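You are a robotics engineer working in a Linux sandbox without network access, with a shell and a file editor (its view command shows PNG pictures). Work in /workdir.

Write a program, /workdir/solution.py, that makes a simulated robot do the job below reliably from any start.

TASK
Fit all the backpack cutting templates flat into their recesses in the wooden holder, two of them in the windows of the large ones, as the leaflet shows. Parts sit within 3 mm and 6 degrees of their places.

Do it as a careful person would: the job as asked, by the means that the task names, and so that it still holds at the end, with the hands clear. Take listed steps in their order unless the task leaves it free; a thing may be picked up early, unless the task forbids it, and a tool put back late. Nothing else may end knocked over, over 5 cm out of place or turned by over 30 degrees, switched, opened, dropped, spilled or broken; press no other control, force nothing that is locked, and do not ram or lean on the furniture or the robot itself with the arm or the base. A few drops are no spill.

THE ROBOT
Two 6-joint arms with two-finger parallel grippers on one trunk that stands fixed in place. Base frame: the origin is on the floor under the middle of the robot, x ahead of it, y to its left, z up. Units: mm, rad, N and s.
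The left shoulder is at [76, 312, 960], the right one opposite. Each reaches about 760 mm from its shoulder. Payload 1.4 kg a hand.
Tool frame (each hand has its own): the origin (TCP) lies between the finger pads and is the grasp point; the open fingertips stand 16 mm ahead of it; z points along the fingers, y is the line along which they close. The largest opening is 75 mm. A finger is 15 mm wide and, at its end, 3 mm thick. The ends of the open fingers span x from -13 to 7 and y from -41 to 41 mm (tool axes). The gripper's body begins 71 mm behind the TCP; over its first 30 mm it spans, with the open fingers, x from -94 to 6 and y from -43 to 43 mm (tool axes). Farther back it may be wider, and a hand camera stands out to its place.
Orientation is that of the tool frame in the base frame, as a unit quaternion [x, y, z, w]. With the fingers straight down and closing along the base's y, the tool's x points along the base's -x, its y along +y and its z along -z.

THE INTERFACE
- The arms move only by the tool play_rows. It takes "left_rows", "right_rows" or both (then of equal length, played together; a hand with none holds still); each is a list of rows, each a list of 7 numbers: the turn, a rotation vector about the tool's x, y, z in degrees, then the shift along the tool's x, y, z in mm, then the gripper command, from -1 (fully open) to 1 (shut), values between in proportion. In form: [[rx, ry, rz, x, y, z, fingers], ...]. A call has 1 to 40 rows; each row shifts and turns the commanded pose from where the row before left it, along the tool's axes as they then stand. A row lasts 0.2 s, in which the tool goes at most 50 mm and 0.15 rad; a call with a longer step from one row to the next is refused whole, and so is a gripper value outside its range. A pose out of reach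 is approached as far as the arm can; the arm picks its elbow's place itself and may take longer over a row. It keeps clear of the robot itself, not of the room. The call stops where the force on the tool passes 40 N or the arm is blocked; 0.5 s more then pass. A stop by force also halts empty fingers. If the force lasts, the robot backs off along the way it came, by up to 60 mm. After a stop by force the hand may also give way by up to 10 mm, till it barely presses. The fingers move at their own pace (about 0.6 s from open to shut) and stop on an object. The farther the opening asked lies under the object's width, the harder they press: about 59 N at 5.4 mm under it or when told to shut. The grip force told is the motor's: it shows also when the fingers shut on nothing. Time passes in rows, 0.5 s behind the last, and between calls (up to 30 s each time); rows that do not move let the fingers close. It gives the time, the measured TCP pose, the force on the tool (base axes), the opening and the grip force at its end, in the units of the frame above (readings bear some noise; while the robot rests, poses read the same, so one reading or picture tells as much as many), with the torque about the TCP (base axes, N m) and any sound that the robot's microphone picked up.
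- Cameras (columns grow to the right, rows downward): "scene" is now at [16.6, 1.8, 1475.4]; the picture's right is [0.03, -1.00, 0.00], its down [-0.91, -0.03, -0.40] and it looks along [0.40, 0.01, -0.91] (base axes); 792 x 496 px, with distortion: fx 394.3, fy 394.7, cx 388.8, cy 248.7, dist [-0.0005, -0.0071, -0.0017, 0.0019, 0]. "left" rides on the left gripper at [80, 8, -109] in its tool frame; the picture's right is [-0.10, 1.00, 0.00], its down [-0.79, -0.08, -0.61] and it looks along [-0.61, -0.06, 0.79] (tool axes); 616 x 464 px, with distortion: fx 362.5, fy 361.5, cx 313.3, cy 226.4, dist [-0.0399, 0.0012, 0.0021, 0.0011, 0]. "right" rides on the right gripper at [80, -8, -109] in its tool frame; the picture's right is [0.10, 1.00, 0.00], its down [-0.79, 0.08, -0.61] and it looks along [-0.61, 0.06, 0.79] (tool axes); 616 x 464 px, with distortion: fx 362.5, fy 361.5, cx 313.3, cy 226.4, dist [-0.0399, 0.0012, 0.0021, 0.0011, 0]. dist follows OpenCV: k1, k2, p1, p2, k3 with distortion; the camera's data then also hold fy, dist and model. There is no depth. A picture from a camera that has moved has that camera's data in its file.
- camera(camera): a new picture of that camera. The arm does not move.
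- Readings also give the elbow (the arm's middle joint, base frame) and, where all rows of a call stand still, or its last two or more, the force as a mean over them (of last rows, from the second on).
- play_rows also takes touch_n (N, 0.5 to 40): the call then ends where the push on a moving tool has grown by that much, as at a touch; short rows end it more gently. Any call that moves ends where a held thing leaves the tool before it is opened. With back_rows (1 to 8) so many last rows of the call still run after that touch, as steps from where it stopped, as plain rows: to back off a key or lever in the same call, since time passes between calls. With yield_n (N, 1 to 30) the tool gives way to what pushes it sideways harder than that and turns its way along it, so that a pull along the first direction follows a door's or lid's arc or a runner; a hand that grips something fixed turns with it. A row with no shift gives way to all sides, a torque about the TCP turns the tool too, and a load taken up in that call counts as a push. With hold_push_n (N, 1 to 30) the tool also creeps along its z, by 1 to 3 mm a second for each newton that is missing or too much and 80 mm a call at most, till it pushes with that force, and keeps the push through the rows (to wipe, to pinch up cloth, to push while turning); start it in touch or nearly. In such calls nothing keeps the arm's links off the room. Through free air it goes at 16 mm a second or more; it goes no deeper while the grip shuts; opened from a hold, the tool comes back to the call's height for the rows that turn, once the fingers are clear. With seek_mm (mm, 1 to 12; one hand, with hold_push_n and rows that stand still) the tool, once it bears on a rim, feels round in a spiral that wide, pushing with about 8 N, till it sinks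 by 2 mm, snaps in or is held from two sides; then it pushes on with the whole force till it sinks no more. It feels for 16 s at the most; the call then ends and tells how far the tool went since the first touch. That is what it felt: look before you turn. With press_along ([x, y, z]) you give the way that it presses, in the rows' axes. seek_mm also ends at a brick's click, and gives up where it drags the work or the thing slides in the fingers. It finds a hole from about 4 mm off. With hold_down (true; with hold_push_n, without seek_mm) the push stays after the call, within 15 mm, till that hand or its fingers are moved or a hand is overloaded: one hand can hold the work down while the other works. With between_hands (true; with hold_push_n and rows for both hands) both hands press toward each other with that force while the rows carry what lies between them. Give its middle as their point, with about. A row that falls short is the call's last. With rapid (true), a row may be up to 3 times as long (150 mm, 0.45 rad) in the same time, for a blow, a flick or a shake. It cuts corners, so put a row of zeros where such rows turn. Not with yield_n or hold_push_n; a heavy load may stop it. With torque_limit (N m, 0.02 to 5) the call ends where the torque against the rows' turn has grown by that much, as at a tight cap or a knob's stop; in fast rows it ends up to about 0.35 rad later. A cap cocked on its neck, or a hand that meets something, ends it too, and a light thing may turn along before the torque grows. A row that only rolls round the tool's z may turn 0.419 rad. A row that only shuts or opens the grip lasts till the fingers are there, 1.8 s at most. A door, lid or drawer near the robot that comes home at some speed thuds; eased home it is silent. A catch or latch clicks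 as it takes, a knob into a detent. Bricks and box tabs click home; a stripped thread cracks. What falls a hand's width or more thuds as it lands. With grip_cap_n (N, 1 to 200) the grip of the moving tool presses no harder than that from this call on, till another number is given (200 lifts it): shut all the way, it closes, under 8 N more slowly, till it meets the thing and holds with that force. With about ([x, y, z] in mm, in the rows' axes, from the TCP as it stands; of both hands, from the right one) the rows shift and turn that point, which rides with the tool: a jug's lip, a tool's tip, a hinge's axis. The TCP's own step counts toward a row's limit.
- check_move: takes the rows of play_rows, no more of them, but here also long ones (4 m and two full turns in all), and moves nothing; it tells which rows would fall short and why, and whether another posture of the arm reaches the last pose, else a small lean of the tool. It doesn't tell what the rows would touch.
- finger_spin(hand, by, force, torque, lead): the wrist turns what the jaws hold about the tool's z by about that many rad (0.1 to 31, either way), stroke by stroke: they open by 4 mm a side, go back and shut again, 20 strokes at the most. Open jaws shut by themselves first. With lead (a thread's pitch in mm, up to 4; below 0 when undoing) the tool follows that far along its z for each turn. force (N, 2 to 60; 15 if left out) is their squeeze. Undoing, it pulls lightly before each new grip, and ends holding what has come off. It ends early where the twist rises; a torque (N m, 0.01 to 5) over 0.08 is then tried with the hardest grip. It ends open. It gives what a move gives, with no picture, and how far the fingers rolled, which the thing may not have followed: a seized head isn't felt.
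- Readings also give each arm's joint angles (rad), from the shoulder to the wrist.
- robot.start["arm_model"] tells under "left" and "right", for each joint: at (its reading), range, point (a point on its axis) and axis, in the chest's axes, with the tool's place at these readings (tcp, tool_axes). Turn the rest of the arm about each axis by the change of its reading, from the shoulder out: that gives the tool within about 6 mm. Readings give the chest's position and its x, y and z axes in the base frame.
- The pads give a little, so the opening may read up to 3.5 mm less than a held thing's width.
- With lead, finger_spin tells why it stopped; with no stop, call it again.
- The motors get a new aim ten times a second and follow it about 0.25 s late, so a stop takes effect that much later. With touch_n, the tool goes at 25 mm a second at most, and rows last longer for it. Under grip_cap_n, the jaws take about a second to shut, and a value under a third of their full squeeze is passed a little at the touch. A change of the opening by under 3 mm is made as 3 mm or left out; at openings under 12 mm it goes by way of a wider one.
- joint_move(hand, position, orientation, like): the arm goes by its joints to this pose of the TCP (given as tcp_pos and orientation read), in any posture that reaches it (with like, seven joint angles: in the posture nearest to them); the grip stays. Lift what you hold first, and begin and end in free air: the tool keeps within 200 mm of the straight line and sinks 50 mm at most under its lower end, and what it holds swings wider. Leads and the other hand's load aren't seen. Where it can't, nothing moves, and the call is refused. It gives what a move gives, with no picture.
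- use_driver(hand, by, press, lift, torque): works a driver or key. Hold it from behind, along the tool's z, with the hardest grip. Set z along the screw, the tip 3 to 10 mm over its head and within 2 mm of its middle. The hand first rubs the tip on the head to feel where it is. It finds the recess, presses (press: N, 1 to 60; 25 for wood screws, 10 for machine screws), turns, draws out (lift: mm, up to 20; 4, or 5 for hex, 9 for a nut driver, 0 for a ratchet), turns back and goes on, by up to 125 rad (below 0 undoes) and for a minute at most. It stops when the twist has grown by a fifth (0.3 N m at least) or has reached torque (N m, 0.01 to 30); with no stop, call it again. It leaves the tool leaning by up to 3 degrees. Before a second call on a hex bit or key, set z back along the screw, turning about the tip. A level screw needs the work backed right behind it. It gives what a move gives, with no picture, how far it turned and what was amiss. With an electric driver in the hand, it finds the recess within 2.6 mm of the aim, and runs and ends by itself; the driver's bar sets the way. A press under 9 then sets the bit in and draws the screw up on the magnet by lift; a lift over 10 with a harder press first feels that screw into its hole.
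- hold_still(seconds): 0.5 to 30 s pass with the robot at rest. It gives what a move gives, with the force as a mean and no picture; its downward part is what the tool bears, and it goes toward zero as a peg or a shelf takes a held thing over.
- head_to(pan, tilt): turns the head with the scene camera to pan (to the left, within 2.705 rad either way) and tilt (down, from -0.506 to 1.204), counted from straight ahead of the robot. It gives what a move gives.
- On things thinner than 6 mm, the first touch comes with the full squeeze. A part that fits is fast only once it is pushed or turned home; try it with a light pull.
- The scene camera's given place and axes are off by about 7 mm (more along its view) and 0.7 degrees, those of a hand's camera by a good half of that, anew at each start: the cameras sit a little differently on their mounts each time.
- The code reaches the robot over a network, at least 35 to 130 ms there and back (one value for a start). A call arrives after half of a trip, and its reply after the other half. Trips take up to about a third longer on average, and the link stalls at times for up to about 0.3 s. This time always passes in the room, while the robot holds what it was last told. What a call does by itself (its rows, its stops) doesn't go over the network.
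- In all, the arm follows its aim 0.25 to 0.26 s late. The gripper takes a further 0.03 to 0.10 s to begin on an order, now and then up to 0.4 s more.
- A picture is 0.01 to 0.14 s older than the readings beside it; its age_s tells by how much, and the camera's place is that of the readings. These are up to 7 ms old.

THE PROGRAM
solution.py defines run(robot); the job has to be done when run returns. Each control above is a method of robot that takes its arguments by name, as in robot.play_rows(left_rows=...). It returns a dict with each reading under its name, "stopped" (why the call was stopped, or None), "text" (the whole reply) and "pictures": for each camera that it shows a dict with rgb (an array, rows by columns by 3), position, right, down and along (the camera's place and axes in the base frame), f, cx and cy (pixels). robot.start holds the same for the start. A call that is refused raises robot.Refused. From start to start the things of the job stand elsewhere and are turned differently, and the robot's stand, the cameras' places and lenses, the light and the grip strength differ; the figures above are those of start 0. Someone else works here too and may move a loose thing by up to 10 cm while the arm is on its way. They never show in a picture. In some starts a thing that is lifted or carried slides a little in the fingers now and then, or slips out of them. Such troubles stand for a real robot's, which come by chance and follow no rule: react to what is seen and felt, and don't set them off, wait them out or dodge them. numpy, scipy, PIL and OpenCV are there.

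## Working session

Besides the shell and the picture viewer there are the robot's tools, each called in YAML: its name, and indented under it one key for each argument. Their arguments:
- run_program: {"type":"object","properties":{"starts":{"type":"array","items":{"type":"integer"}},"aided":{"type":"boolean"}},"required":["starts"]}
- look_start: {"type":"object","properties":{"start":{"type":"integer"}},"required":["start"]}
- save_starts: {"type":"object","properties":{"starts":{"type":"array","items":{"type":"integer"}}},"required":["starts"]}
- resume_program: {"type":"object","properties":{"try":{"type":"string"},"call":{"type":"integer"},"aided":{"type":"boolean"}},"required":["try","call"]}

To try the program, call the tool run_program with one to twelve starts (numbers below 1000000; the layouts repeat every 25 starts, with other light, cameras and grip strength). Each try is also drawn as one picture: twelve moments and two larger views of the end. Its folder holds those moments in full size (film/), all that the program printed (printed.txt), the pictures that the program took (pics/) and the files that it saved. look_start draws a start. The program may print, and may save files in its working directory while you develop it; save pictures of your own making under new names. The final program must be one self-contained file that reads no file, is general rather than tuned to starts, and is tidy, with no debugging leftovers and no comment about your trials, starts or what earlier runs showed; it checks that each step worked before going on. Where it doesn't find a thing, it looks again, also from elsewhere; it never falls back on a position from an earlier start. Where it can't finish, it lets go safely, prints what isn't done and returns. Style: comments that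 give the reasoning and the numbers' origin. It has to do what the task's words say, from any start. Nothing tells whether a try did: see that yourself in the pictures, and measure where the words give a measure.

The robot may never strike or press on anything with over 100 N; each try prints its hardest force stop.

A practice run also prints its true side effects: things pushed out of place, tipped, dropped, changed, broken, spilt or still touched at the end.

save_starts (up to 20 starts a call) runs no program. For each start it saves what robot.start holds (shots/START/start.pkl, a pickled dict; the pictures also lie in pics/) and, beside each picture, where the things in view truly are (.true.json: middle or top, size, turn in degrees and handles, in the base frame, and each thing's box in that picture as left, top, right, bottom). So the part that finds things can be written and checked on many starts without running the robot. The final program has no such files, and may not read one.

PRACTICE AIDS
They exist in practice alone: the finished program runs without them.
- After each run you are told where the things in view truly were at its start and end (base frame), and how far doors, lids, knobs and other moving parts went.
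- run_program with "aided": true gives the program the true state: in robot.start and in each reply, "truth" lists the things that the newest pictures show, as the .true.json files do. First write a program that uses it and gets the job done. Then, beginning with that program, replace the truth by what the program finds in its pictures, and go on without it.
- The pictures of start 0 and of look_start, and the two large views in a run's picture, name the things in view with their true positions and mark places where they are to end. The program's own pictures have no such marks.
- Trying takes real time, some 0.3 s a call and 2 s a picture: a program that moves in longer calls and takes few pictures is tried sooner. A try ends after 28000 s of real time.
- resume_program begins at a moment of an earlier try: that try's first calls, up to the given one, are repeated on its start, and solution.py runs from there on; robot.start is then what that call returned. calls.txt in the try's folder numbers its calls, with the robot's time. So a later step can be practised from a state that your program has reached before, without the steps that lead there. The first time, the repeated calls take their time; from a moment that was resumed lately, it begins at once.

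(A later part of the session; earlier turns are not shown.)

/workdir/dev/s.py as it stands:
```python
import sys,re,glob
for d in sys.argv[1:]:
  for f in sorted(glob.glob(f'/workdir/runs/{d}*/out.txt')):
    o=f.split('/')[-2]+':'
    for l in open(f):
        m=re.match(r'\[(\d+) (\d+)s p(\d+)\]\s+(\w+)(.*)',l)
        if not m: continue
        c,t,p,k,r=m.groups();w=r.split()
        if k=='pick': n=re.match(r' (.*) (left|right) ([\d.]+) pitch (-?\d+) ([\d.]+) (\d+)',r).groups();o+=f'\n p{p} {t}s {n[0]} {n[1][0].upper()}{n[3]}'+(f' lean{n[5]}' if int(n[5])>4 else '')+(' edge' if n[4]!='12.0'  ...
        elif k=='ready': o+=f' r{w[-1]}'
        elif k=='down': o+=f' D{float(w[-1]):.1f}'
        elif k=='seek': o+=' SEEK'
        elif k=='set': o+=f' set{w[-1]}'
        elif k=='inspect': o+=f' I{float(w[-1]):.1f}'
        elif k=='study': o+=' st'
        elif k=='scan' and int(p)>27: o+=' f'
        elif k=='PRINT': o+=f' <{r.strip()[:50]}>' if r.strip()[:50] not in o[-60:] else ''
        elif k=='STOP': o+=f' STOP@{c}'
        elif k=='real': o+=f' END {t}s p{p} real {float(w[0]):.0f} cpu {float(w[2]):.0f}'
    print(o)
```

run_program:
  starts: [66,67,68,69,73,74,70,71,72,53,55,58]
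  aided: true

```text
start 66: the program ran to its end; ended at 998 s after 405 calls; force stops 0; side effects: none; picture: runs/024_start66/film.png
truly, at the start (base frame, mm): back panel template middle [514.0, 242.0, 780.0], turned 90.0 degrees; front panel template middle [514.0, -222.0, 780.0], turned -96.0 degrees; left gusset template middle [519.0, -308.0, 780.0], turned 90.0 degrees; right gusset template middle [517.0, 328.0, 780.0], turned -85.0 degrees; left strap template middle [550.0, 422.0, 776.0], turned 167.0 degrees; right strap template middle [515.0, -368.0, 780.0], turned 90.0 degrees; bag floor template middle [400.0, 345.0, 780.0], turned 90.0 degrees; side pocket template middle [400.0, -215.0, 780.0], turned 0.0 degrees; handle template middle [374.0, 253.0, 780.0], turned 117.0 degrees; front pocket template middle [364.0, -281.0, 780.0], turned -104.0 degrees; lash patch template middle [361.0, -372.0, 780.0], turned -13.0 degrees
truly, at the end (base frame, mm): back panel template middle [508.0, 57.0, 792.0], turned -90.0 degrees; front panel template middle [508.0, -39.0, 792.0], turned -90.0 degrees; left gusset template middle [508.0, 124.0, 792.0], turned -90.0 degrees; right gusset template middle [506.0, -105.0, 792.0], turned -90.0 degrees; left strap template middle [507.0, 164.0, 792.0], turned -90.0 degrees; right strap template middle [506.0, -144.0, 792.0], turned -90.0 degrees; bag floor template middle [425.0, 9.0, 792.0], turned -90.0 degrees; side pocket template middle [425.0, 115.0, 792.0], turned -90.0 degrees; handle template middle [424.0, -100.0, 792.0], turned -90.0 degrees; front pocket template middle [488.0, -38.0, 792.0], turned -90.0 degrees; lash patch template middle [529.0, 57.0, 792.0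], turned 89.0 degrees
right strap: it lies otherwise than thought
All templates are in place.

start 67: the program ran to its end; ended at 1053 s after 444 calls; force stops 0; side effects: none; picture: runs/024_start67/film.png
truly, at the start (base frame, mm): back panel template middle [564.0, 192.0, 780.0], turned 90.0 degrees; front panel template middle [564.0, -272.0, 780.0], turned -96.0 degrees; left gusset template middle [547.0, -356.0, 780.0], turned -78.0 degrees; right gusset template middle [567.0, 278.0, 780.0], turned -85.0 degrees; left strap template middle [644.0, 378.0, 762.0], turned 24.0 degrees; right strap template middle [542.0, -467.0, 762.0], turned 91.0 degrees; bag floor template middle [463.0, 305.0, 780.0], turned -13.0 degrees; side pocket template middle [450.0, -265.0, 780.0], turned 0.0 degrees; handle template middle [444.0, 226.0, 780.0], turned 54.0 degrees; front pocket template middle [450.0, -340.0, 780.0], turned -180.0 degrees; lash patch template middle [415.0, -412.0, 780.0], turned 18.0 degrees
truly, at the end (base frame, mm): back panel template middle [558.0, 7.0, 792.0], turned -90.0 degrees; front panel template middle [558.0, -89.0, 792.0], turned -90.0 degrees; left gusset template middle [558.0, 74.0, 792.0], turned -90.0 degrees; right gusset template middle [557.0, -155.0, 792.0], turned -90.0 degrees; left strap template middle [557.0, 114.0, 792.0], turned -89.0 degrees; right strap template middle [557.0, -194.0, 792.0], turned -90.0 degrees; bag floor template middle [474.0, -40.0, 792.0], turned -90.0 degrees; side pocket template middle [475.0, 64.0, 792.0], turned -90.0 degrees; handle template middle [475.0, -150.0, 792.0], turned 90.0 degrees; front pocket template middle [538.0, -89.0, 792.0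], turned -90.0 degrees; lash patch template middle [579.0, 7.0, 792.0], turned 90.0 degrees
All templates are in place.

start 68: the program ran to its end; ended at 1164 s after 420 calls; force stops 0; side effects: none; picture: runs/024_start68/film.png
truly, at the start (base frame, mm): back panel template middle [564.0, 242.0, 780.0], turned 90.0 degrees; front panel template middle [564.0, -222.0, 780.0], turned -96.0 degrees; left gusset template middle [569.0, -308.0, 780.0], turned 90.0 degrees; right gusset template middle [567.0, 328.0, 780.0], turned -85.0 degrees; left strap template middle [524.0, 465.0, 762.0], turned 70.0 degrees; right strap template middle [573.0, -380.0, 780.0], turned -98.0 degrees; bag floor template middle [450.0, 345.0, 780.0], turned 90.0 degrees; side pocket template middle [450.0, -215.0, 780.0], turned 0.0 degrees; handle template middle [431.0, 218.0, 780.0], turned -171.0 degrees; front pocket template middle [418.0, -286.0, 780.0], turned -14.0 degrees; lash patch template middle [382.0, -341.0, 760.0], turned -73.0 degrees
truly, at the end (base frame, mm): back panel template middle [558.0, 57.0, 792.0], turned -90.0 degrees; front panel template middle [558.0, -38.0, 792.0], turned -90.0 degrees; left gusset template middle [558.0, 125.0, 792.0], turned -90.0 degrees; right gusset template middle [556.0, -105.0, 792.0], turned -90.0 degrees; left strap template middle [557.0, 164.0, 792.0], turned -89.0 degrees; right strap template middle [556.0, -144.0, 792.0], turned -90.0 degrees; bag floor template middle [474.0, 10.0, 792.0], turned -90.0 degrees; side pocket template middle [475.0, 115.0, 792.0], turned -90.0 degrees; handle template middle [474.0, -100.0, 792.0], turned 89.0 degrees; front pocket template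 middle [539.0, -38.0, 792.0], turned -89.0 degrees; lash patch template middle [579.0, 58.0, 792.0], turned 0.0 degrees
All templates are in place.

start 69: the program ran to its end; ended at 1192 s after 462 calls; force stops 0; side effects: none; picture: runs/024_start69/film.png
truly, at the start (base frame, mm): back panel template middle [514.0, 292.0, 780.0], turned 90.0 degrees; front panel template middle [514.0, -172.0, 780.0], turned -96.0 degrees; left gusset template middle [519.0, -258.0, 780.0], turned 90.0 degrees; right gusset template middle [517.0, 378.0, 780.0], turned -85.0 degrees; left strap template middle [409.0, 496.0, 762.0], turned -126.0 degrees; right strap template middle [515.0, -318.0, 780.0], turned 90.0 degrees; bag floor template middle [395.0, 380.0, 780.0], turned 141.0 degrees; side pocket template middle [400.0, -165.0, 780.0], turned 0.0 degrees; handle template middle [406.0, 305.0, 780.0], turned -10.0 degrees; front pocket template middle [414.0, -226.0, 780.0], turned 170.0 degrees; lash patch template middle [416.0, -366.0, 760.0], turned -168.0 degrees
truly, at the end (base frame, mm): back panel template middle [508.0, 107.0, 792.0], turned -90.0 degrees; front panel template middle [508.0, 11.0, 792.0], turned -90.0 degrees; left gusset template middle [508.0, 174.0, 792.0], turned -90.0 degrees; right gusset template middle [507.0, -56.0, 792.0], turned -90.0 degrees; left strap template middle [507.0, 213.0, 792.0], turned -89.0 degrees; right strap template middle [506.0, -94.0, 792.0], turned -90.0 degrees; bag floor template middle [424.0, 59.0, 792.0], turned -90.0 degrees; side pocket template middle [425.0, 164.0, 792.0], turned -90.0 degrees; handle template middle [424.0, -51.0, 792.0], turned -90.0 degrees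; front pocket template middle [489.0, 11.0, 792.0], turned -89.0 degrees; lash patch template middle [529.0, 106.0, 792.0], turned 90.0 degrees
left strap: it lies otherwise than thought
right strap: it lies otherwise than thought
All templates are in place.

start 73: the program ran to its end; ended at 1075 s after 426 calls; force stops 0; side effects: none; picture: runs/024_start73/film.png
truly, at the start (base frame, mm): back panel template middle [514.0, 292.0, 780.0], turned 90.0 degrees; front panel template middle [514.0, -172.0, 780.0], turned -96.0 degrees; left gusset template middle [519.0, -258.0, 780.0], turned 90.0 degrees; right gusset template middle [517.0, 378.0, 780.0], turned -85.0 degrees; left strap template middle [537.0, 508.0, 762.0], turned 131.0 degrees; right strap template middle [515.0, -318.0, 780.0], turned 90.0 degrees; bag floor template middle [369.0, 402.0, 780.0], turned 122.0 degrees; side pocket template middle [400.0, -165.0, 780.0], turned 0.0 degrees; handle template middle [360.0, 267.0, 780.0], turned -72.0 degrees; front pocket template middle [400.0, -240.0, 780.0], turned 180.0 degrees; lash patch template middle [340.0, -343.0, 767.0], turned -26.0 degrees; template holder middle [482.0, 60.0, 777.0], turned -90.0 degrees; grey project board middle [468.0, 60.0, 759.0], turned -90.0 degrees
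truly, at the end (base frame, mm): back panel template middle [508.0, 108.0, 792.0], turned -90.0 degrees; front panel template middle [508.0, 12.0, 792.0], turned -90.0 degrees; left gusset template middle [508.0, 174.0, 792.0], turned -90.0 degrees; right gusset template middle [507.0, -55.0, 792.0], turned -90.0 degrees; left strap template middle [507.0, 214.0, 792.0], turned -90.0 degrees; right strap template middle [506.0, -94.0, 792.0], turned -90.0 degrees; bag floor template middle [424.0, 60.0, 792.0], turned -90.0 degrees; side pocket template middle [425.0, 165.0, 792.0], turned -90.0 degrees; handle template middle [424.0, -50.0, 792.0], turned 89.0 degrees; front pocket template middle [488.0, 12.0, 792.0], turned -90.0 degrees; lash patch template middle [528.0, 108.0, 792.0], turned -180.0 degrees
lash patch: the right arm was stopped: out of reach
side pocket: the left arm was stopped: stopped in row 5 (left hand): the held thing left the tool; the commanded pose is now the measured one
All templates are in place.

start 74: the program ran to its end; ended at 1094 s after 422 calls; force stops 0; side effects: none; picture: runs/024_start74/film.png
truly, at the start (base frame, mm): back panel template middle [514.0, 242.0, 780.0], turned 90.0 degrees; front panel template middle [514.0, -222.0, 780.0], turned -96.0 degrees; left gusset template middle [519.0, -308.0, 780.0], turned 90.0 degrees; right gusset template middle [517.0, 328.0, 780.0], turned -85.0 degrees; left strap template middle [525.0, 471.0, 762.0], turned 145.0 degrees; right strap template middle [515.0, -368.0, 780.0], turned 90.0 degrees; bag floor template middle [400.0, 345.0, 780.0], turned 90.0 degrees; side pocket template middle [384.0, -213.0, 780.0], turned -7.0 degrees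; handle template middle [367.0, 244.0, 780.0], turned 139.0 degrees; front pocket template middle [333.0, -279.0, 762.0], turned -89.0 degrees; lash patch template middle [394.0, -425.0, 760.0], turned 173.0 degrees; template holder middle [482.0, 10.0, 777.0], turned -90.0 degrees; grey project board middle [468.0, 10.0, 759.0], turned -90.0 degrees
truly, at the end (base frame, mm): back panel template middle [508.0, 58.0, 792.0], turned -90.0 degrees; front panel template middle [508.0, -39.0, 792.0], turned -90.0 degrees; left gusset template middle [508.0, 124.0, 792.0], turned -90.0 degrees; right gusset template middle [506.0, -105.0, 792.0], turned -90.0 degrees; left strap template middle [507.0, 164.0, 792.0], turned -90.0 degrees; right strap template middle [506.0, -144.0, 792.0], turned -90.0 degrees; bag floor template middle [424.0, 10.0, 792.0], turned -90.0 degrees; side pocket template middle [425.0, 115.0, 792.0], turned -90.0 degrees; handle template middle [424.0, -100.0, 792.0], turned -90.0 degrees; front pocket template middle [489.0, -39.0, 792.0], turned -90.0 degrees; lash patch template middle [529.0, 57.0, 792.0], turned 0.0 degrees
side pocket: the right arm falls short of its aim
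All templates are in place.

start 70: the program ran to its end; ended at 1067 s after 415 calls; force stops 0; side effects: none; picture: runs/024_start70/film.png
truly, at the start (base frame, mm): back panel template middle [514.0, 242.0, 780.0], turned 90.0 degrees; front panel template middle [514.0, -222.0, 780.0], turned -96.0 degrees; left gusset template middle [519.0, -308.0, 780.0], turned 90.0 degrees; right gusset template middle [517.0, 328.0, 780.0], turned -85.0 degrees; left strap template middle [527.0, 442.0, 762.0], turned -58.0 degrees; right strap template middle [519.0, -388.0, 780.0], turned 13.0 degrees; bag floor template middle [400.0, 345.0, 780.0], turned 90.0 degrees; side pocket template middle [347.0, -186.0, 773.0], turned -50.0 degrees; handle template middle [330.0, 234.0, 759.0], turned -95.0 degrees; front pocket template middle [364.0, -268.0, 780.0], turned -49.0 degrees; lash patch template middle [365.0, -388.0, 780.0], turned 82.0 degrees; template holder middle [482.0, 10.0, 777.0], turned -90.0 degrees; grey project board middle [468.0, 10.0, 759.0], turned -90.0 degrees
truly, at the end (base frame, mm): back panel template middle [508.0, 58.0, 792.0], turned -90.0 degrees; front panel template middle [508.0, -39.0, 792.0], turned -90.0 degrees; left gusset template middle [507.0, 124.0, 792.0], turned -90.0 degrees; right gusset template middle [506.0, -105.0, 792.0], turned -90.0 degrees; left strap template middle [507.0, 164.0, 792.0], turned -90.0 degrees; right strap template middle [506.0, -144.0, 792.0], turned -90.0 degrees; bag floor template middle [423.0, 10.0, 792.0], turned -90.0 degrees; side pocket template middle [425.0, 114.0, 792.0], turned -90.0 degrees; handle template middle [424.0, -100.0, 792.0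], turned 90.0 degrees; front pocket template middle [488.0, -39.0, 792.0], turned -90.0 degrees; lash patch template middle [529.0, 57.0, 792.0], turned 90.0 degrees
handle: the right arm was stopped: out of reach
handle: the left arm was stopped: out of reach
All templates are in place.

start 71: the program ran to its end; ended at 991 s after 405 calls; force stops 0; side effects: none; picture: runs/024_start71/film.png
truly, at the start (base frame, mm): back panel template middle [514.0, 292.0, 780.0], turned 90.0 degrees; front panel template middle [514.0, -172.0, 780.0], turned -96.0 degrees; left gusset template middle [519.0, -258.0, 780.0], turned 90.0 degrees; right gusset template middle [505.0, 380.0, 780.0], turned 100.0 degrees; left strap template middle [491.0, 492.0, 773.0], turned -170.0 degrees; right strap template middle [489.0, -312.0, 780.0], turned 96.0 degrees; bag floor template middle [400.0, 395.0, 780.0], turned 90.0 degrees; side pocket template middle [396.0, -174.0, 780.0], turned 126.0 degrees; handle template middle [335.0, 314.0, 762.0], turned 87.0 degrees; front pocket template middle [400.0, -240.0, 780.0], turned 180.0 degrees; lash patch template middle [402.0, -312.0, 780.0], turned -60.0 degrees
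truly, at the end (base frame, mm): back panel template middle [508.0, 108.0, 792.0], turned -90.0 degrees; front panel template middle [508.0, 12.0, 792.0], turned -90.0 degrees; left gusset template middle [507.0, 174.0, 792.0], turned -90.0 degrees; right gusset template middle [506.0, -55.0, 792.0], turned -91.0 degrees; left strap template middle [507.0, 214.0, 792.0], turned -90.0 degrees; right strap template middle [506.0, -94.0, 792.0], turned -90.0 degrees; bag floor template middle [424.0, 60.0, 792.0], turned -90.0 degrees; side pocket template middle [425.0, 165.0, 792.0], turned -90.0 degrees; handle template middle [424.0, -50.0, 792.0], turned -90.0 degrees; front pocket template middle [488.0, 12.0, 792.0], turned -89.0 degrees; lash patch template middle [528.0, 108.0, 792.0], turned -91.0 degrees
side pocket: it lies otherwise than thought
All templates are in place.

start 72: the program ran to its end; ended at 1019 s after 398 calls; force stops 0; side effects: none; picture: runs/024_start72/film.png
truly, at the start (base frame, mm): back panel template middle [464.0, 92.0, 780.0], turned 90.0 degrees; front panel template middle [464.0, -372.0, 780.0], turned -96.0 degrees; left gusset template middle [469.0, -458.0, 780.0], turned 90.0 degrees; right gusset template middle [513.0, 210.0, 780.0], turned -62.0 degrees; left strap template middle [332.0, 313.0, 756.0], turned -82.0 degrees; right strap template middle [465.0, -518.0, 780.0], turned 90.0 degrees; bag floor template middle [350.0, 195.0, 780.0], turned 90.0 degrees; side pocket template middle [350.0, -365.0, 780.0], turned 0.0 degrees; handle template middle [356.0, 105.0, 780.0], turned -10.0 degrees; front pocket template middle [350.0, -440.0, 780.0], turned 180.0 degrees; lash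 patch template middle [372.0, -553.0, 770.0], turned 179.0 degrees; template holder middle [432.0, -140.0, 777.0], turned -90.0 degrees; grey project board middle [418.0, -140.0, 759.0], turned -90.0 degrees; leaflet middle [631.0, -175.0, 883.0], turned -90.0 degrees
truly, at the end (base frame, mm): back panel template middle [458.0, -92.0, 792.0], turned -90.0 degrees; front panel template middle [457.0, -188.0, 792.0], turned -90.0 degrees; left gusset template middle [457.0, -26.0, 792.0], turned -90.0 degrees; right gusset template middle [457.0, -255.0, 792.0], turned -90.0 degrees; left strap template middle [457.0, 14.0, 792.0], turned -89.0 degrees; right strap template middle [456.0, -294.0, 792.0], turned -90.0 degrees; bag floor template middle [374.0, -140.0, 792.0], turned -90.0 degrees; side pocket template middle [375.0, -35.0, 792.0], turned -90.0 degrees; handle template middle [374.0, -250.0, 792.0], turned 89.0 degrees; front pocket template middle [438.0, -189.0, 792.0], turned -89.0 degrees; lash patch template middle [479.0, -92.0, 792.0], turned -90.0 degrees
All templates are in place.

start 53: the program ran to its end; ended at 1211 s after 460 calls; force stops 0; side effects: none; picture: runs/024_start53/film.png
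truly, at the start (base frame, mm): back panel template middle [564.0, 92.0, 780.0], turned 90.0 degrees; front panel template middle [564.0, -372.0, 780.0], turned -96.0 degrees; left gusset template middle [569.0, -458.0, 780.0], turned 90.0 degrees; right gusset template middle [567.0, 178.0, 780.0], turned -85.0 degrees; left strap template middle [623.0, 292.0, 762.0], turned 39.0 degrees; right strap template middle [522.0, -537.0, 780.0], turned -24.0 degrees; bag floor template middle [450.0, 195.0, 780.0], turned 90.0 degrees; side pocket template middle [390.0, -378.0, 769.0], turned -90.0 degrees; handle template middle [437.0, 115.0, 780.0], turned 31.0 degrees; front pocket template middle [463.0, -441.0, 780.0], turned 101.0 degrees; lash patch template middle [440.0, -525.0, 780.0], turned 64.0 degrees
truly, at the end (base frame, mm): back panel template middle [558.0, -92.0, 792.0], turned -90.0 degrees; front panel template middle [559.0, -188.0, 792.0], turned -90.0 degrees; left gusset template middle [558.0, -26.0, 792.0], turned -90.0 degrees; right gusset template middle [558.0, -255.0, 792.0], turned -90.0 degrees; left strap template middle [557.0, 14.0, 792.0], turned -89.0 degrees; right strap template middle [556.0, -294.0, 792.0], turned -90.0 degrees; bag floor template middle [475.0, -140.0, 792.0], turned -90.0 degrees; side pocket template middle [475.0, -35.0, 792.0], turned -90.0 degrees; handle template middle [475.0, -250.0, 792.0], turned -90.0 degrees; front pocket template middle [540.0, -188.0, 792.0], turned -89.0 degrees; lash patch template middle [579.0, -92.0, 792.0], turned 90.0 degrees
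left strap: it does not lie flat in its recess
All templates are in place.

start 55: the program ran to its end; ended at 1102 s after 422 calls; force stops 0; side effects: none; picture: runs/024_start55/film.png
truly, at the start (base frame, mm): back panel template middle [514.0, 192.0, 780.0], turned 90.0 degrees; front panel template middle [514.0, -272.0, 780.0], turned -96.0 degrees; left gusset template middle [519.0, -358.0, 780.0], turned 90.0 degrees; right gusset template middle [517.0, 278.0, 780.0], turned -85.0 degrees; left strap template middle [618.0, 327.0, 762.0], turned 33.0 degrees; right strap template middle [551.0, -470.0, 756.0], turned -58.0 degrees; bag floor template middle [400.0, 295.0, 780.0], turned 90.0 degrees; side pocket template middle [367.0, -264.0, 780.0], turned 170.0 degrees; handle template middle [411.0, 180.0, 780.0], turned -146.0 degrees; front pocket template middle [361.0, -342.0, 780.0], turned -15.0 degrees; lash patch template middle [402.0, -412.0, 780.0], turned -60.0 degrees
truly, at the end (base frame, mm): back panel template middle [508.0, 7.0, 792.0], turned -90.0 degrees; front panel template middle [508.0, -88.0, 792.0], turned -90.0 degrees; left gusset template middle [508.0, 74.0, 792.0], turned -90.0 degrees; right gusset template middle [507.0, -155.0, 792.0], turned -90.0 degrees; left strap template middle [507.0, 114.0, 792.0], turned -89.0 degrees; right strap template middle [506.0, -194.0, 792.0], turned -89.0 degrees; bag floor template middle [424.0, -41.0, 792.0], turned -90.0 degrees; side pocket template middle [425.0, 64.0, 792.0], turned -90.0 degrees; handle template middle [425.0, -151.0, 792.0], turned -91.0 degrees; front pocket template middle [489.0, -88.0, 792.0], turned -90.0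 degrees; lash patch template middle [530.0, 7.0, 792.0], turned 0.0 degrees
All templates are in place.

start 58: the program ran to its end; ended at 1221 s after 458 calls; force stops 0; side effects: none; picture: runs/024_start58/film.png
truly, at the start (base frame, mm): back panel template middle [514.0, 142.0, 780.0], turned 90.0 degrees; front panel template middle [514.0, -322.0, 780.0], turned -96.0 degrees; left gusset template middle [519.0, -408.0, 780.0], turned 90.0 degrees; right gusset template middle [517.0, 228.0, 780.0], turned -85.0 degrees; left strap template middle [546.0, 370.0, 762.0], turned -136.0 degrees; right strap template middle [515.0, -468.0, 780.0], turned 90.0 degrees; bag floor template middle [400.0, 245.0, 780.0], turned 90.0 degrees; side pocket template middle [400.0, -315.0, 780.0], turned 0.0 degrees; handle template middle [339.0, 92.0, 759.0], turned -91.0 degrees; front pocket template middle [400.0, -390.0, 780.0], turned 180.0 degrees; lash patch template middle [359.0, -480.0, 780.0], turned -13.0 degrees
truly, at the end (base frame, mm): back panel template middle [508.0, -43.0, 792.0], turned -90.0 degrees; front panel template middle [508.0, -138.0, 792.0], turned -90.0 degrees; left gusset template middle [508.0, 24.0, 792.0], turned -90.0 degrees; right gusset template middle [507.0, -206.0, 792.0], turned -90.0 degrees; left strap template middle [508.0, 64.0, 792.0], turned -90.0 degrees; right strap template middle [506.0, -244.0, 792.0], turned -90.0 degrees; bag floor template middle [424.0, -90.0, 792.0], turned -90.0 degrees; side pocket template middle [425.0, 15.0, 792.0], turned -90.0 degrees; handle template middle [424.0, -200.0, 792.0], turned -90.0 degrees; front pocket template middle [489.0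, -139.0, 792.0], turned -89.0 degrees; lash patch template middle [529.0, -43.0, 792.0], turned 0.0 degrees
lash patch: the right arm was stopped: stopped in row 24 (right hand): the held thing left the tool; the commanded pose is now the measured one
left gusset: it lies otherwise than thought
left strap: it does not lie flat in its recess
handle: the right arm was stopped: out of reach
handle: the right arm was stopped: out of reach
bag floor: the left arm was stopped: stopped in row 6 (left hand): the held thing left the tool; the commanded pose is now the measured one
All templates are in place.
```

```bash
cd /workdir; ls; wc -l src/*.py; cat mk.sh; python dev/s.py 024 | head -150
```

```text
__pycache__
all_truth.txt
dev
keep_014.py
mk.sh
pics
runs
shots
solution.py
src
src_014
src_017
src_018
start0
v
  138 src/p1_math.py
  251 src/p2_shapes.py
  211 src/p3_vision.py
  113 src/p4_room.py
  220 src/p5_arm.py
  138 src/p6_find.py
  180 src/p7_plan.py
  498 src/p8_job.py
 1749 total
cat src/p[1-8]*.py dev/debug.py > solution.py; python -m py_compile solution.py
024_start53: st st st st
 p30 315s front panel R23: D0.9 I-0.1 I-0.4
 p36 359s back panel L30: set0
 p39 401s back panel R-7: D0.6 I-0.1 I-0.1
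 p45 454s lash patch R-15: D0.7 I-0.2 I-0.5
 p51 499s front pocket R0: D0.3 I-0.1 I-0.2
 p57 544s left gusset R-22: D5.3 D1.6 I0.1 I-0.1
 p64 601s right gusset L15: set0
 p67 636s right gusset R-7: D0.6 I0.0 I-0.5
 p73 687s left strap L30: D3.0 D2.9 D3.0 D3.0 I7.4 I4.8 <left strap: it does not lie flat in its recess>
 p82 753s left strap R30 lean9: set0
 p85 796s left strap L30: D-0.1 I-0.1 I-0.3
 p91 843s right strap R15: D0.4 I-0.4 I-0.3
 p97 887s handle R23: D3.8 D3.7 D-0.1 I-0.5 I-0.3
 p105 946s side pocket R0 lean37: D4.5 D-0.2 I0.2 I0.1
 p112 996s bag floor L0: set0
 p115 1036s bag floor R0: D0.4 I-0.2 I-0.3 I-0.2 I-0.3 I0.0 I-0.5 I-0.4 I-0.3 I-0.6 I-0.2 I-0.1 I-0.2 I-0.2 I-0.3 I-0.0 I-0.6 I-0.2 I-0.1 I0.2 I-0.0 I-0.0 I-0.1 I0.0 I-0.1 <All templates are in place.> END 1211s p143 real 2486 cpu 316
024_start55: st st st st
 p30 300s front panel R-7: D0.6 I-0.4 I-0.6
 p36 345s back panel L0: D0.7 I-0.1 I-0.4
 p42 395s lash patch R30: D-0.1 I-0.5 I-0.1
 p48 442s front pocket R0: D0.2 I-0.1 I-0.5
 p54 483s left gusset R15: set0
 p57 515s left gusset L0: D4.0 D3.7 D3.3 D3.7 D0.8 I-0.3 I-0.2
 p67 584s right gusset L15: set0
 p70 618s right gusset R0: D0.9 I-0.4 I0.1
 p76 670s left strap L23: D3.7 D0.5 I-0.4 I-0.4
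 p83 727s right strap R98 lean100: set39
 p86 768s right strap R0: D0.6 I-0.2 I-0.1
 p92 804s handle L30: D7.1 D6.0 D4.5 D0.8 I-0.1 I-0.1
 p101 863s side pocket R-7: D4.5 D-0.3 I-0.2 I-0.1
 p108 912s bag floor L0: D5.3 D0.7 I-0.3 I-0.3 I-0.2 I0.0 I-0.3 I-0.1 I-0.1 I-0.3 I-0.2 I-0.5 I-0.6 I-0.3 I-0.2 I-0.3 I-0.4 I-0.3 I-0.1 I-0.5 I0.1 I0.1 I-0.0 I-0.1 I-0.0 I-0.0 <All templates are in place.> END 1102s p137 real 2336 cpu 285
024_start58: st st st st st st
 p32 366s front panel R0: D4.0 D0.5 I-0.3 I-0.1
 p39 411s back panel L-15: D1.2 I-0.2 I-0.5
 p45 464s lash patch R-15: STOP@126 <lash patch: the right arm was stopped: stopped in > st st st
 p50 510s lash patch R23: D-0.1 I-0.2 I0.1
 p56 551s front pocket R0: D-0.0 I-0.2 I0.1
 p62 590s left gusset R-7: <left gusset: it lies otherwise than thought> st
 p64 602s left gusset R-7: D1.4 I-0.4 I-0.1
 p70 645s right gusset L0: set0
 p73 685s right gusset R0: D1.6 I-0.3 I-0.3
 p79 735s left strap L15: D4.4 D3.2 D2.1 I8.2 I8.3 <left strap: it does not lie flat in its recess>
 p87 785s left strap L0: D5.4 D0.5 I-0.4 I-0.2
 p94 825s right strap R0: D0.6 I-0.0 I-0.3
 p100 875s handle R75 lean108: <handle: the right arm was stopped: out of reach>
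 p100 886s handle R-68 lean108: <handle: the right arm was stopped: out of reach>
 p100 895s handle R98 lean108: set40
 p103 937s handle R0: D3.2 D0.4 I-0.3 I-0.2
 p110 981s side pocket R0: D-0.5 I-0.0 I0.2
 p116 1021s bag floor L-7: STOP@388 <bag floor: the left arm was stopped: stopped in ro> st
 p119 1050s bag floor L-7: D1.1 I-0.2 I-0.2 I-0.2 I-0.0 I-0.4 I-0.2 I-0.3 I-0.3 I-0.2 I0.0 I-0.1 I0.0 I-0.3 I-0.4 I-0.2 I0.1 I-0.1 I-0.3 I-0.0 I0.1 I0.0 I-0.1 I-0.0 I-0.1 <All templates are in place.> END 1221s p147 real 2518 cpu 358
024_start66: st st st
 p29 240s front panel R23: D4.4 D3.5 D1.1 I-0.1 I-0.2
 p37 300s back panel L0: D0.7 I-0.1 I-0.3
 p43 348s lash patch R30: D0.2 I-0.1 I-0.3
 p49 396s front pocket R0: D2.5 D4.5 D0.1 I-0.2 I-0.2
 p57 447s left gusset R0: set0
 p60 482s left gusset L0: D1.0 I-0.2 I0.0
 p66 528s right gusset L30: D4.0 D5.6 D0.2 I-0.0 I-0.2
 p74 577s left strap L-7 lean18: D5.3 D0.4 I-0.3 I-0.1
 p81 634s right strap R0: <right strap: it lies otherwise than thought> st
 p83 650s right strap R0: D6.1 D4.0 D0.9 I0.2 I-0.3
 p91 704s handle L-7: D5.5 D0.4 I-0.4 I-0.4
 p98 756s side pocket R-15: D6.4 D0.3 I-0.1 I-0.2
 p105 814s bag floor L0: D5.6 D1.0 I-0.1 I-0.1 I-0.2 I-0.3 I-0.1 I-0.3 I-0.2 I-0.2 I-0.3 I-0.2 I-0.1 I0.0 I-0.1 I-0.1 I-0.3 I0.2 I-0.1 I-0.3 I0.1 I0.2 I-0.0 I-0.3 I-0.1 I-0.0 <All templates are in place.> END 998s p134 real 2091 cpu 230
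024_start67:
 p24 204s front panel R23: D1.5 I-0.1 I-0.0
 p30 252s back panel L-7: set0
 p33 300s back panel L23: D5.9 D4.1 D0.6 I-0.4 I-0.1
 p41 347s lash patch R30: D4.5 D-0.3 I0.1 I0.1
 p48 402s front pocket R-7: D0.3 I-0.2 I-0.0
 p54 439s left gusset R38: D5.1 D5.2 D5.5 D0.5 I0.1 I-0.0
 p63 498s right gusset L30: set0
 p66 536s right gusset R0: D5.9 D2.8 D7.1 D-0.4 I-0.3 I-0.3
 p75 598s left strap L30: D3.9 D4.7 D6.0 D0.7 I-0.4 I-0.3
 p84 662s right strap R0: D2.5 D-2.0 I-0.1 I-0.2
 p91 717s handle L0: set0
 p94 756s handle R0: D5.4 D0.5 I-0.1 I-0.3
 p101 816s side pocket R-15: D6.8 D6.1 D6.4 D0.3 I-0.1 I0.1
 p110 875s bag floor L-7: D1.1 I-0.2 I-0.1 I0.0 I-0.2 I-0.2 I-0.3 I-0.1 I-0.3 I-0.1 I-0.1 I-0.1 I0.0 I-0.1 I-0.5 I-0.1 I0.5 I-0.2 I0.0 I-0.0 I0.0 I-0.0 I-0.2 I0.0 I-0.2 <All templates are in place.> END 1053s p138 real 2147 cpu 237
024_start68: st st st st
 p30 324s front panel R30: D0.6 I-0.2 I-0.3
 p36 365s back panel L30: set1
 p39 407s back panel L-15: D1.0 I-0.2 I-0.3
 p45 454s lash patch R-82 lean114 edge: set36
 p48 498s lash patch L30: D0.0 I0.0 I0.1
 p54 551s front pocket R23: D0.4 I-0.0 I-0.2
 p60 597s left gusset R30: set0
 p63 630s left gusset L-7: D6.4 D0.7 I-0.2 I-0.1
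 p70 686s right gusset L30: set0
 p73 718s right gusset R-7: D1.0 I-0.0 I-0.3
 p79 764s left strap L-15: D1.2 I-0.2 I-0.1
 p85 817s right strap R23: D0.0 I-0.2 I-0.4
 p91 860s handle L30: D6.6 D0.4 I-0.1 I-0.0
 p98 914s side pocket R-30: D-0.3 I0.1 I-0.6
 p104 973s bag floor L0: D0.7 I-0.4 I-0.2 I-0.3 I-0.3 I-0.2 I-0.3 I-0.1 I-0.3 I-0.6 I-0.4 I-0.2 I-0.1 I-0.4 I-0.2 I-0.1 I0.2 I-0.2 I-0.1 I0.1 I0.5 I-0.2 I0.1 I-0.0 I0.1 <All templates are in place.> END 1164s p132 real 2427 cpu 327
024_start69: st st st st st st st
 p33 355s front panel R30: D0.8 I-0.3 I-0.2
 p39 393s back panel L0: D4.2 D1.2 I-0.1 I-0.1
 p46 446s lash patch R82 lean112 edge: set31
 p49 493s lash patch L0: D0.3 I0.2 I0.5
 p55 546s front pocket R-7: D0.5 I-0.1 I-0.3
 p61 591s left gusset R0: set0
 p64 623s left gusset L0: D6.2 D1.3 I-0.3 I-0.3
 p71 673s right gusset L23: D4.4 D4.1 D0.4 I-0.1 I-0.5
 p79 720s left strap L113 lean118: set117
 p82 753s left strap L90 lean117: <left strap: it lies otherwise than thought> st st st
 p86 774s left strap L90 lean101: set33
 p89 809s left strap L0: D4.0 D0.5 I-0.1 I-0.2
 p96 851s right strap R0: <right strap: it lies otherwise than thought> st
 p98 866s right strap R0: D0.3 I-0.3 I-0.1
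 p104 910s handle L0: D0.7 I-0.2 I-0.6
 p110 955s side pocket L-22: D5.5 D4.5 D4.6 D3.9 D0.3 I0.0 I0.1
 p120 1019s bag floor L0: D4.6 D4.8 D0.2 I-0.5 I-0.1 I-0.2 I-0.2 I-0.4 I-0.1 I-0.6 I-0.4 I-0.4 I-0.1 I-0.1 I-0.4 I-0.5 I-0.1 I0.2 I0.5 I-0.1 I-0.2 I0.2 I0.2 I-0.1 I0.1 I-0.0 I-0.1 <All templates are in place.> END 1192s p150 real 2522 cpu 339
024_start70: st st st st st st
 p32 299s front panel R-7: D0.4 I-0.5 I-0.7
 p38 341s back panel L0: D4.0 D3.7 D0.8 I-0.2 I-0.1
 p46 398s lash patch R30: D0.2 I0.0 I-0.3
 p52 444s front pocket R0: D0.6 I-0.0 I-0.4
 p58 484s left gusset R30: set0
 p61 517s left gusset L0: D4.2 D4.3 D3.5 D3.2 D0.7 I-0.2 I-0.2
 p71 581s right gusset L30: D3.8 D0.2 I-0.1 I-0.1
 p78 627s left strap L0: D4.1 D5.0 D1.3 I0.1 I-0.2
 p86 678s right strap R0: D1.3 I-0.3 I-0.3
 p92 723s handle R75 lean105: <handle: the right arm was stopped: out of reach>
 p92 733s handle L-68 lean105: <handle: the left arm was stopped: out of reach>
 p92 750s handle R98 lean105: set40
 p95 800s handle R0: D0.8 I-0.2 I-0.1
 p101 840s side pocket L8 lean50: D0.3 I0.0 I0.1
 p107 893s bag floor L0: D1.0 I-0.6 I-0.1 I-0.2 I-0.2 I0.1 I-0.1 I-0.2 I-0.5 I0.0 I-0.3 I-0.3 I-0.2 I-0.6 I-0.1 I-0.1 I0.1 I-0.2 I-0.2 I0.1 I0.1 I0.1 I-0.1 I-0.0 I-0.1 <All templates are in place.> END 1067s p135 real 2271 cpu 286
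024_start71: st st
 p28 234s front panel R30: D0.7 I-0.1 I0.0
 p34 284s back panel L0: D1.3 I-0.2 I-0.1
 p40 332s lash patch R0: set0
 p43 370s lash patch L-7: D1.3 I0.3 I0.6
 p49 421s front pocket R-7: D0.9 I-0.4 I-0.1
 p55 464s left gusset R0: set0
 p58 498s left gusset L0: D0.8 I0.5 I-0.1
 p64 540s right gusset L30: D5.3 D0.7 I0.1 I-0.1
 p71 591s left strap L8 lean13: D5.9 D0.8 I-0.6 I-0.3
 p78 633s right strap R0: D-0.9 I-0.1 I-0.2
 p84 676s handle L0: D0.7 I-0.5 I-0.5
 p90 723s side pocket L30: <side pocket: it lies otherwise than thought> st
 p92 742s side pocket R30: D5.3 D5.0 D5.0 D4.9 D5.0 D5.0 D3.4 I0.1 I-0.4
 p104 811s bag floor L0: D5.4 D0.7 I-0.4 I-0.5 I-0.1 I-0.2 I0.2 I-0.1 I-0.4 I-0.4 I-0.1 I-0.3 I-0.4 I-0.1 I-0.4 I-0.5 I0.3 I0.6 I-0.3 I0.0 I0.1 I0.1 I0.1 I-0.2 I-0.0 I-0.1 <All templates are in place.> END 991s p133 real 2119 cpu 241
024_start72: st st st st
 p30 306s front panel R0: D3.5 D0.6 I-0.1 I-0.1
 p37 356s back panel L-15: D1.2 I-0.2 I-0.3
 p43 410s lash patch R30 lean54: D-0.5 I0.2 I0.3
```

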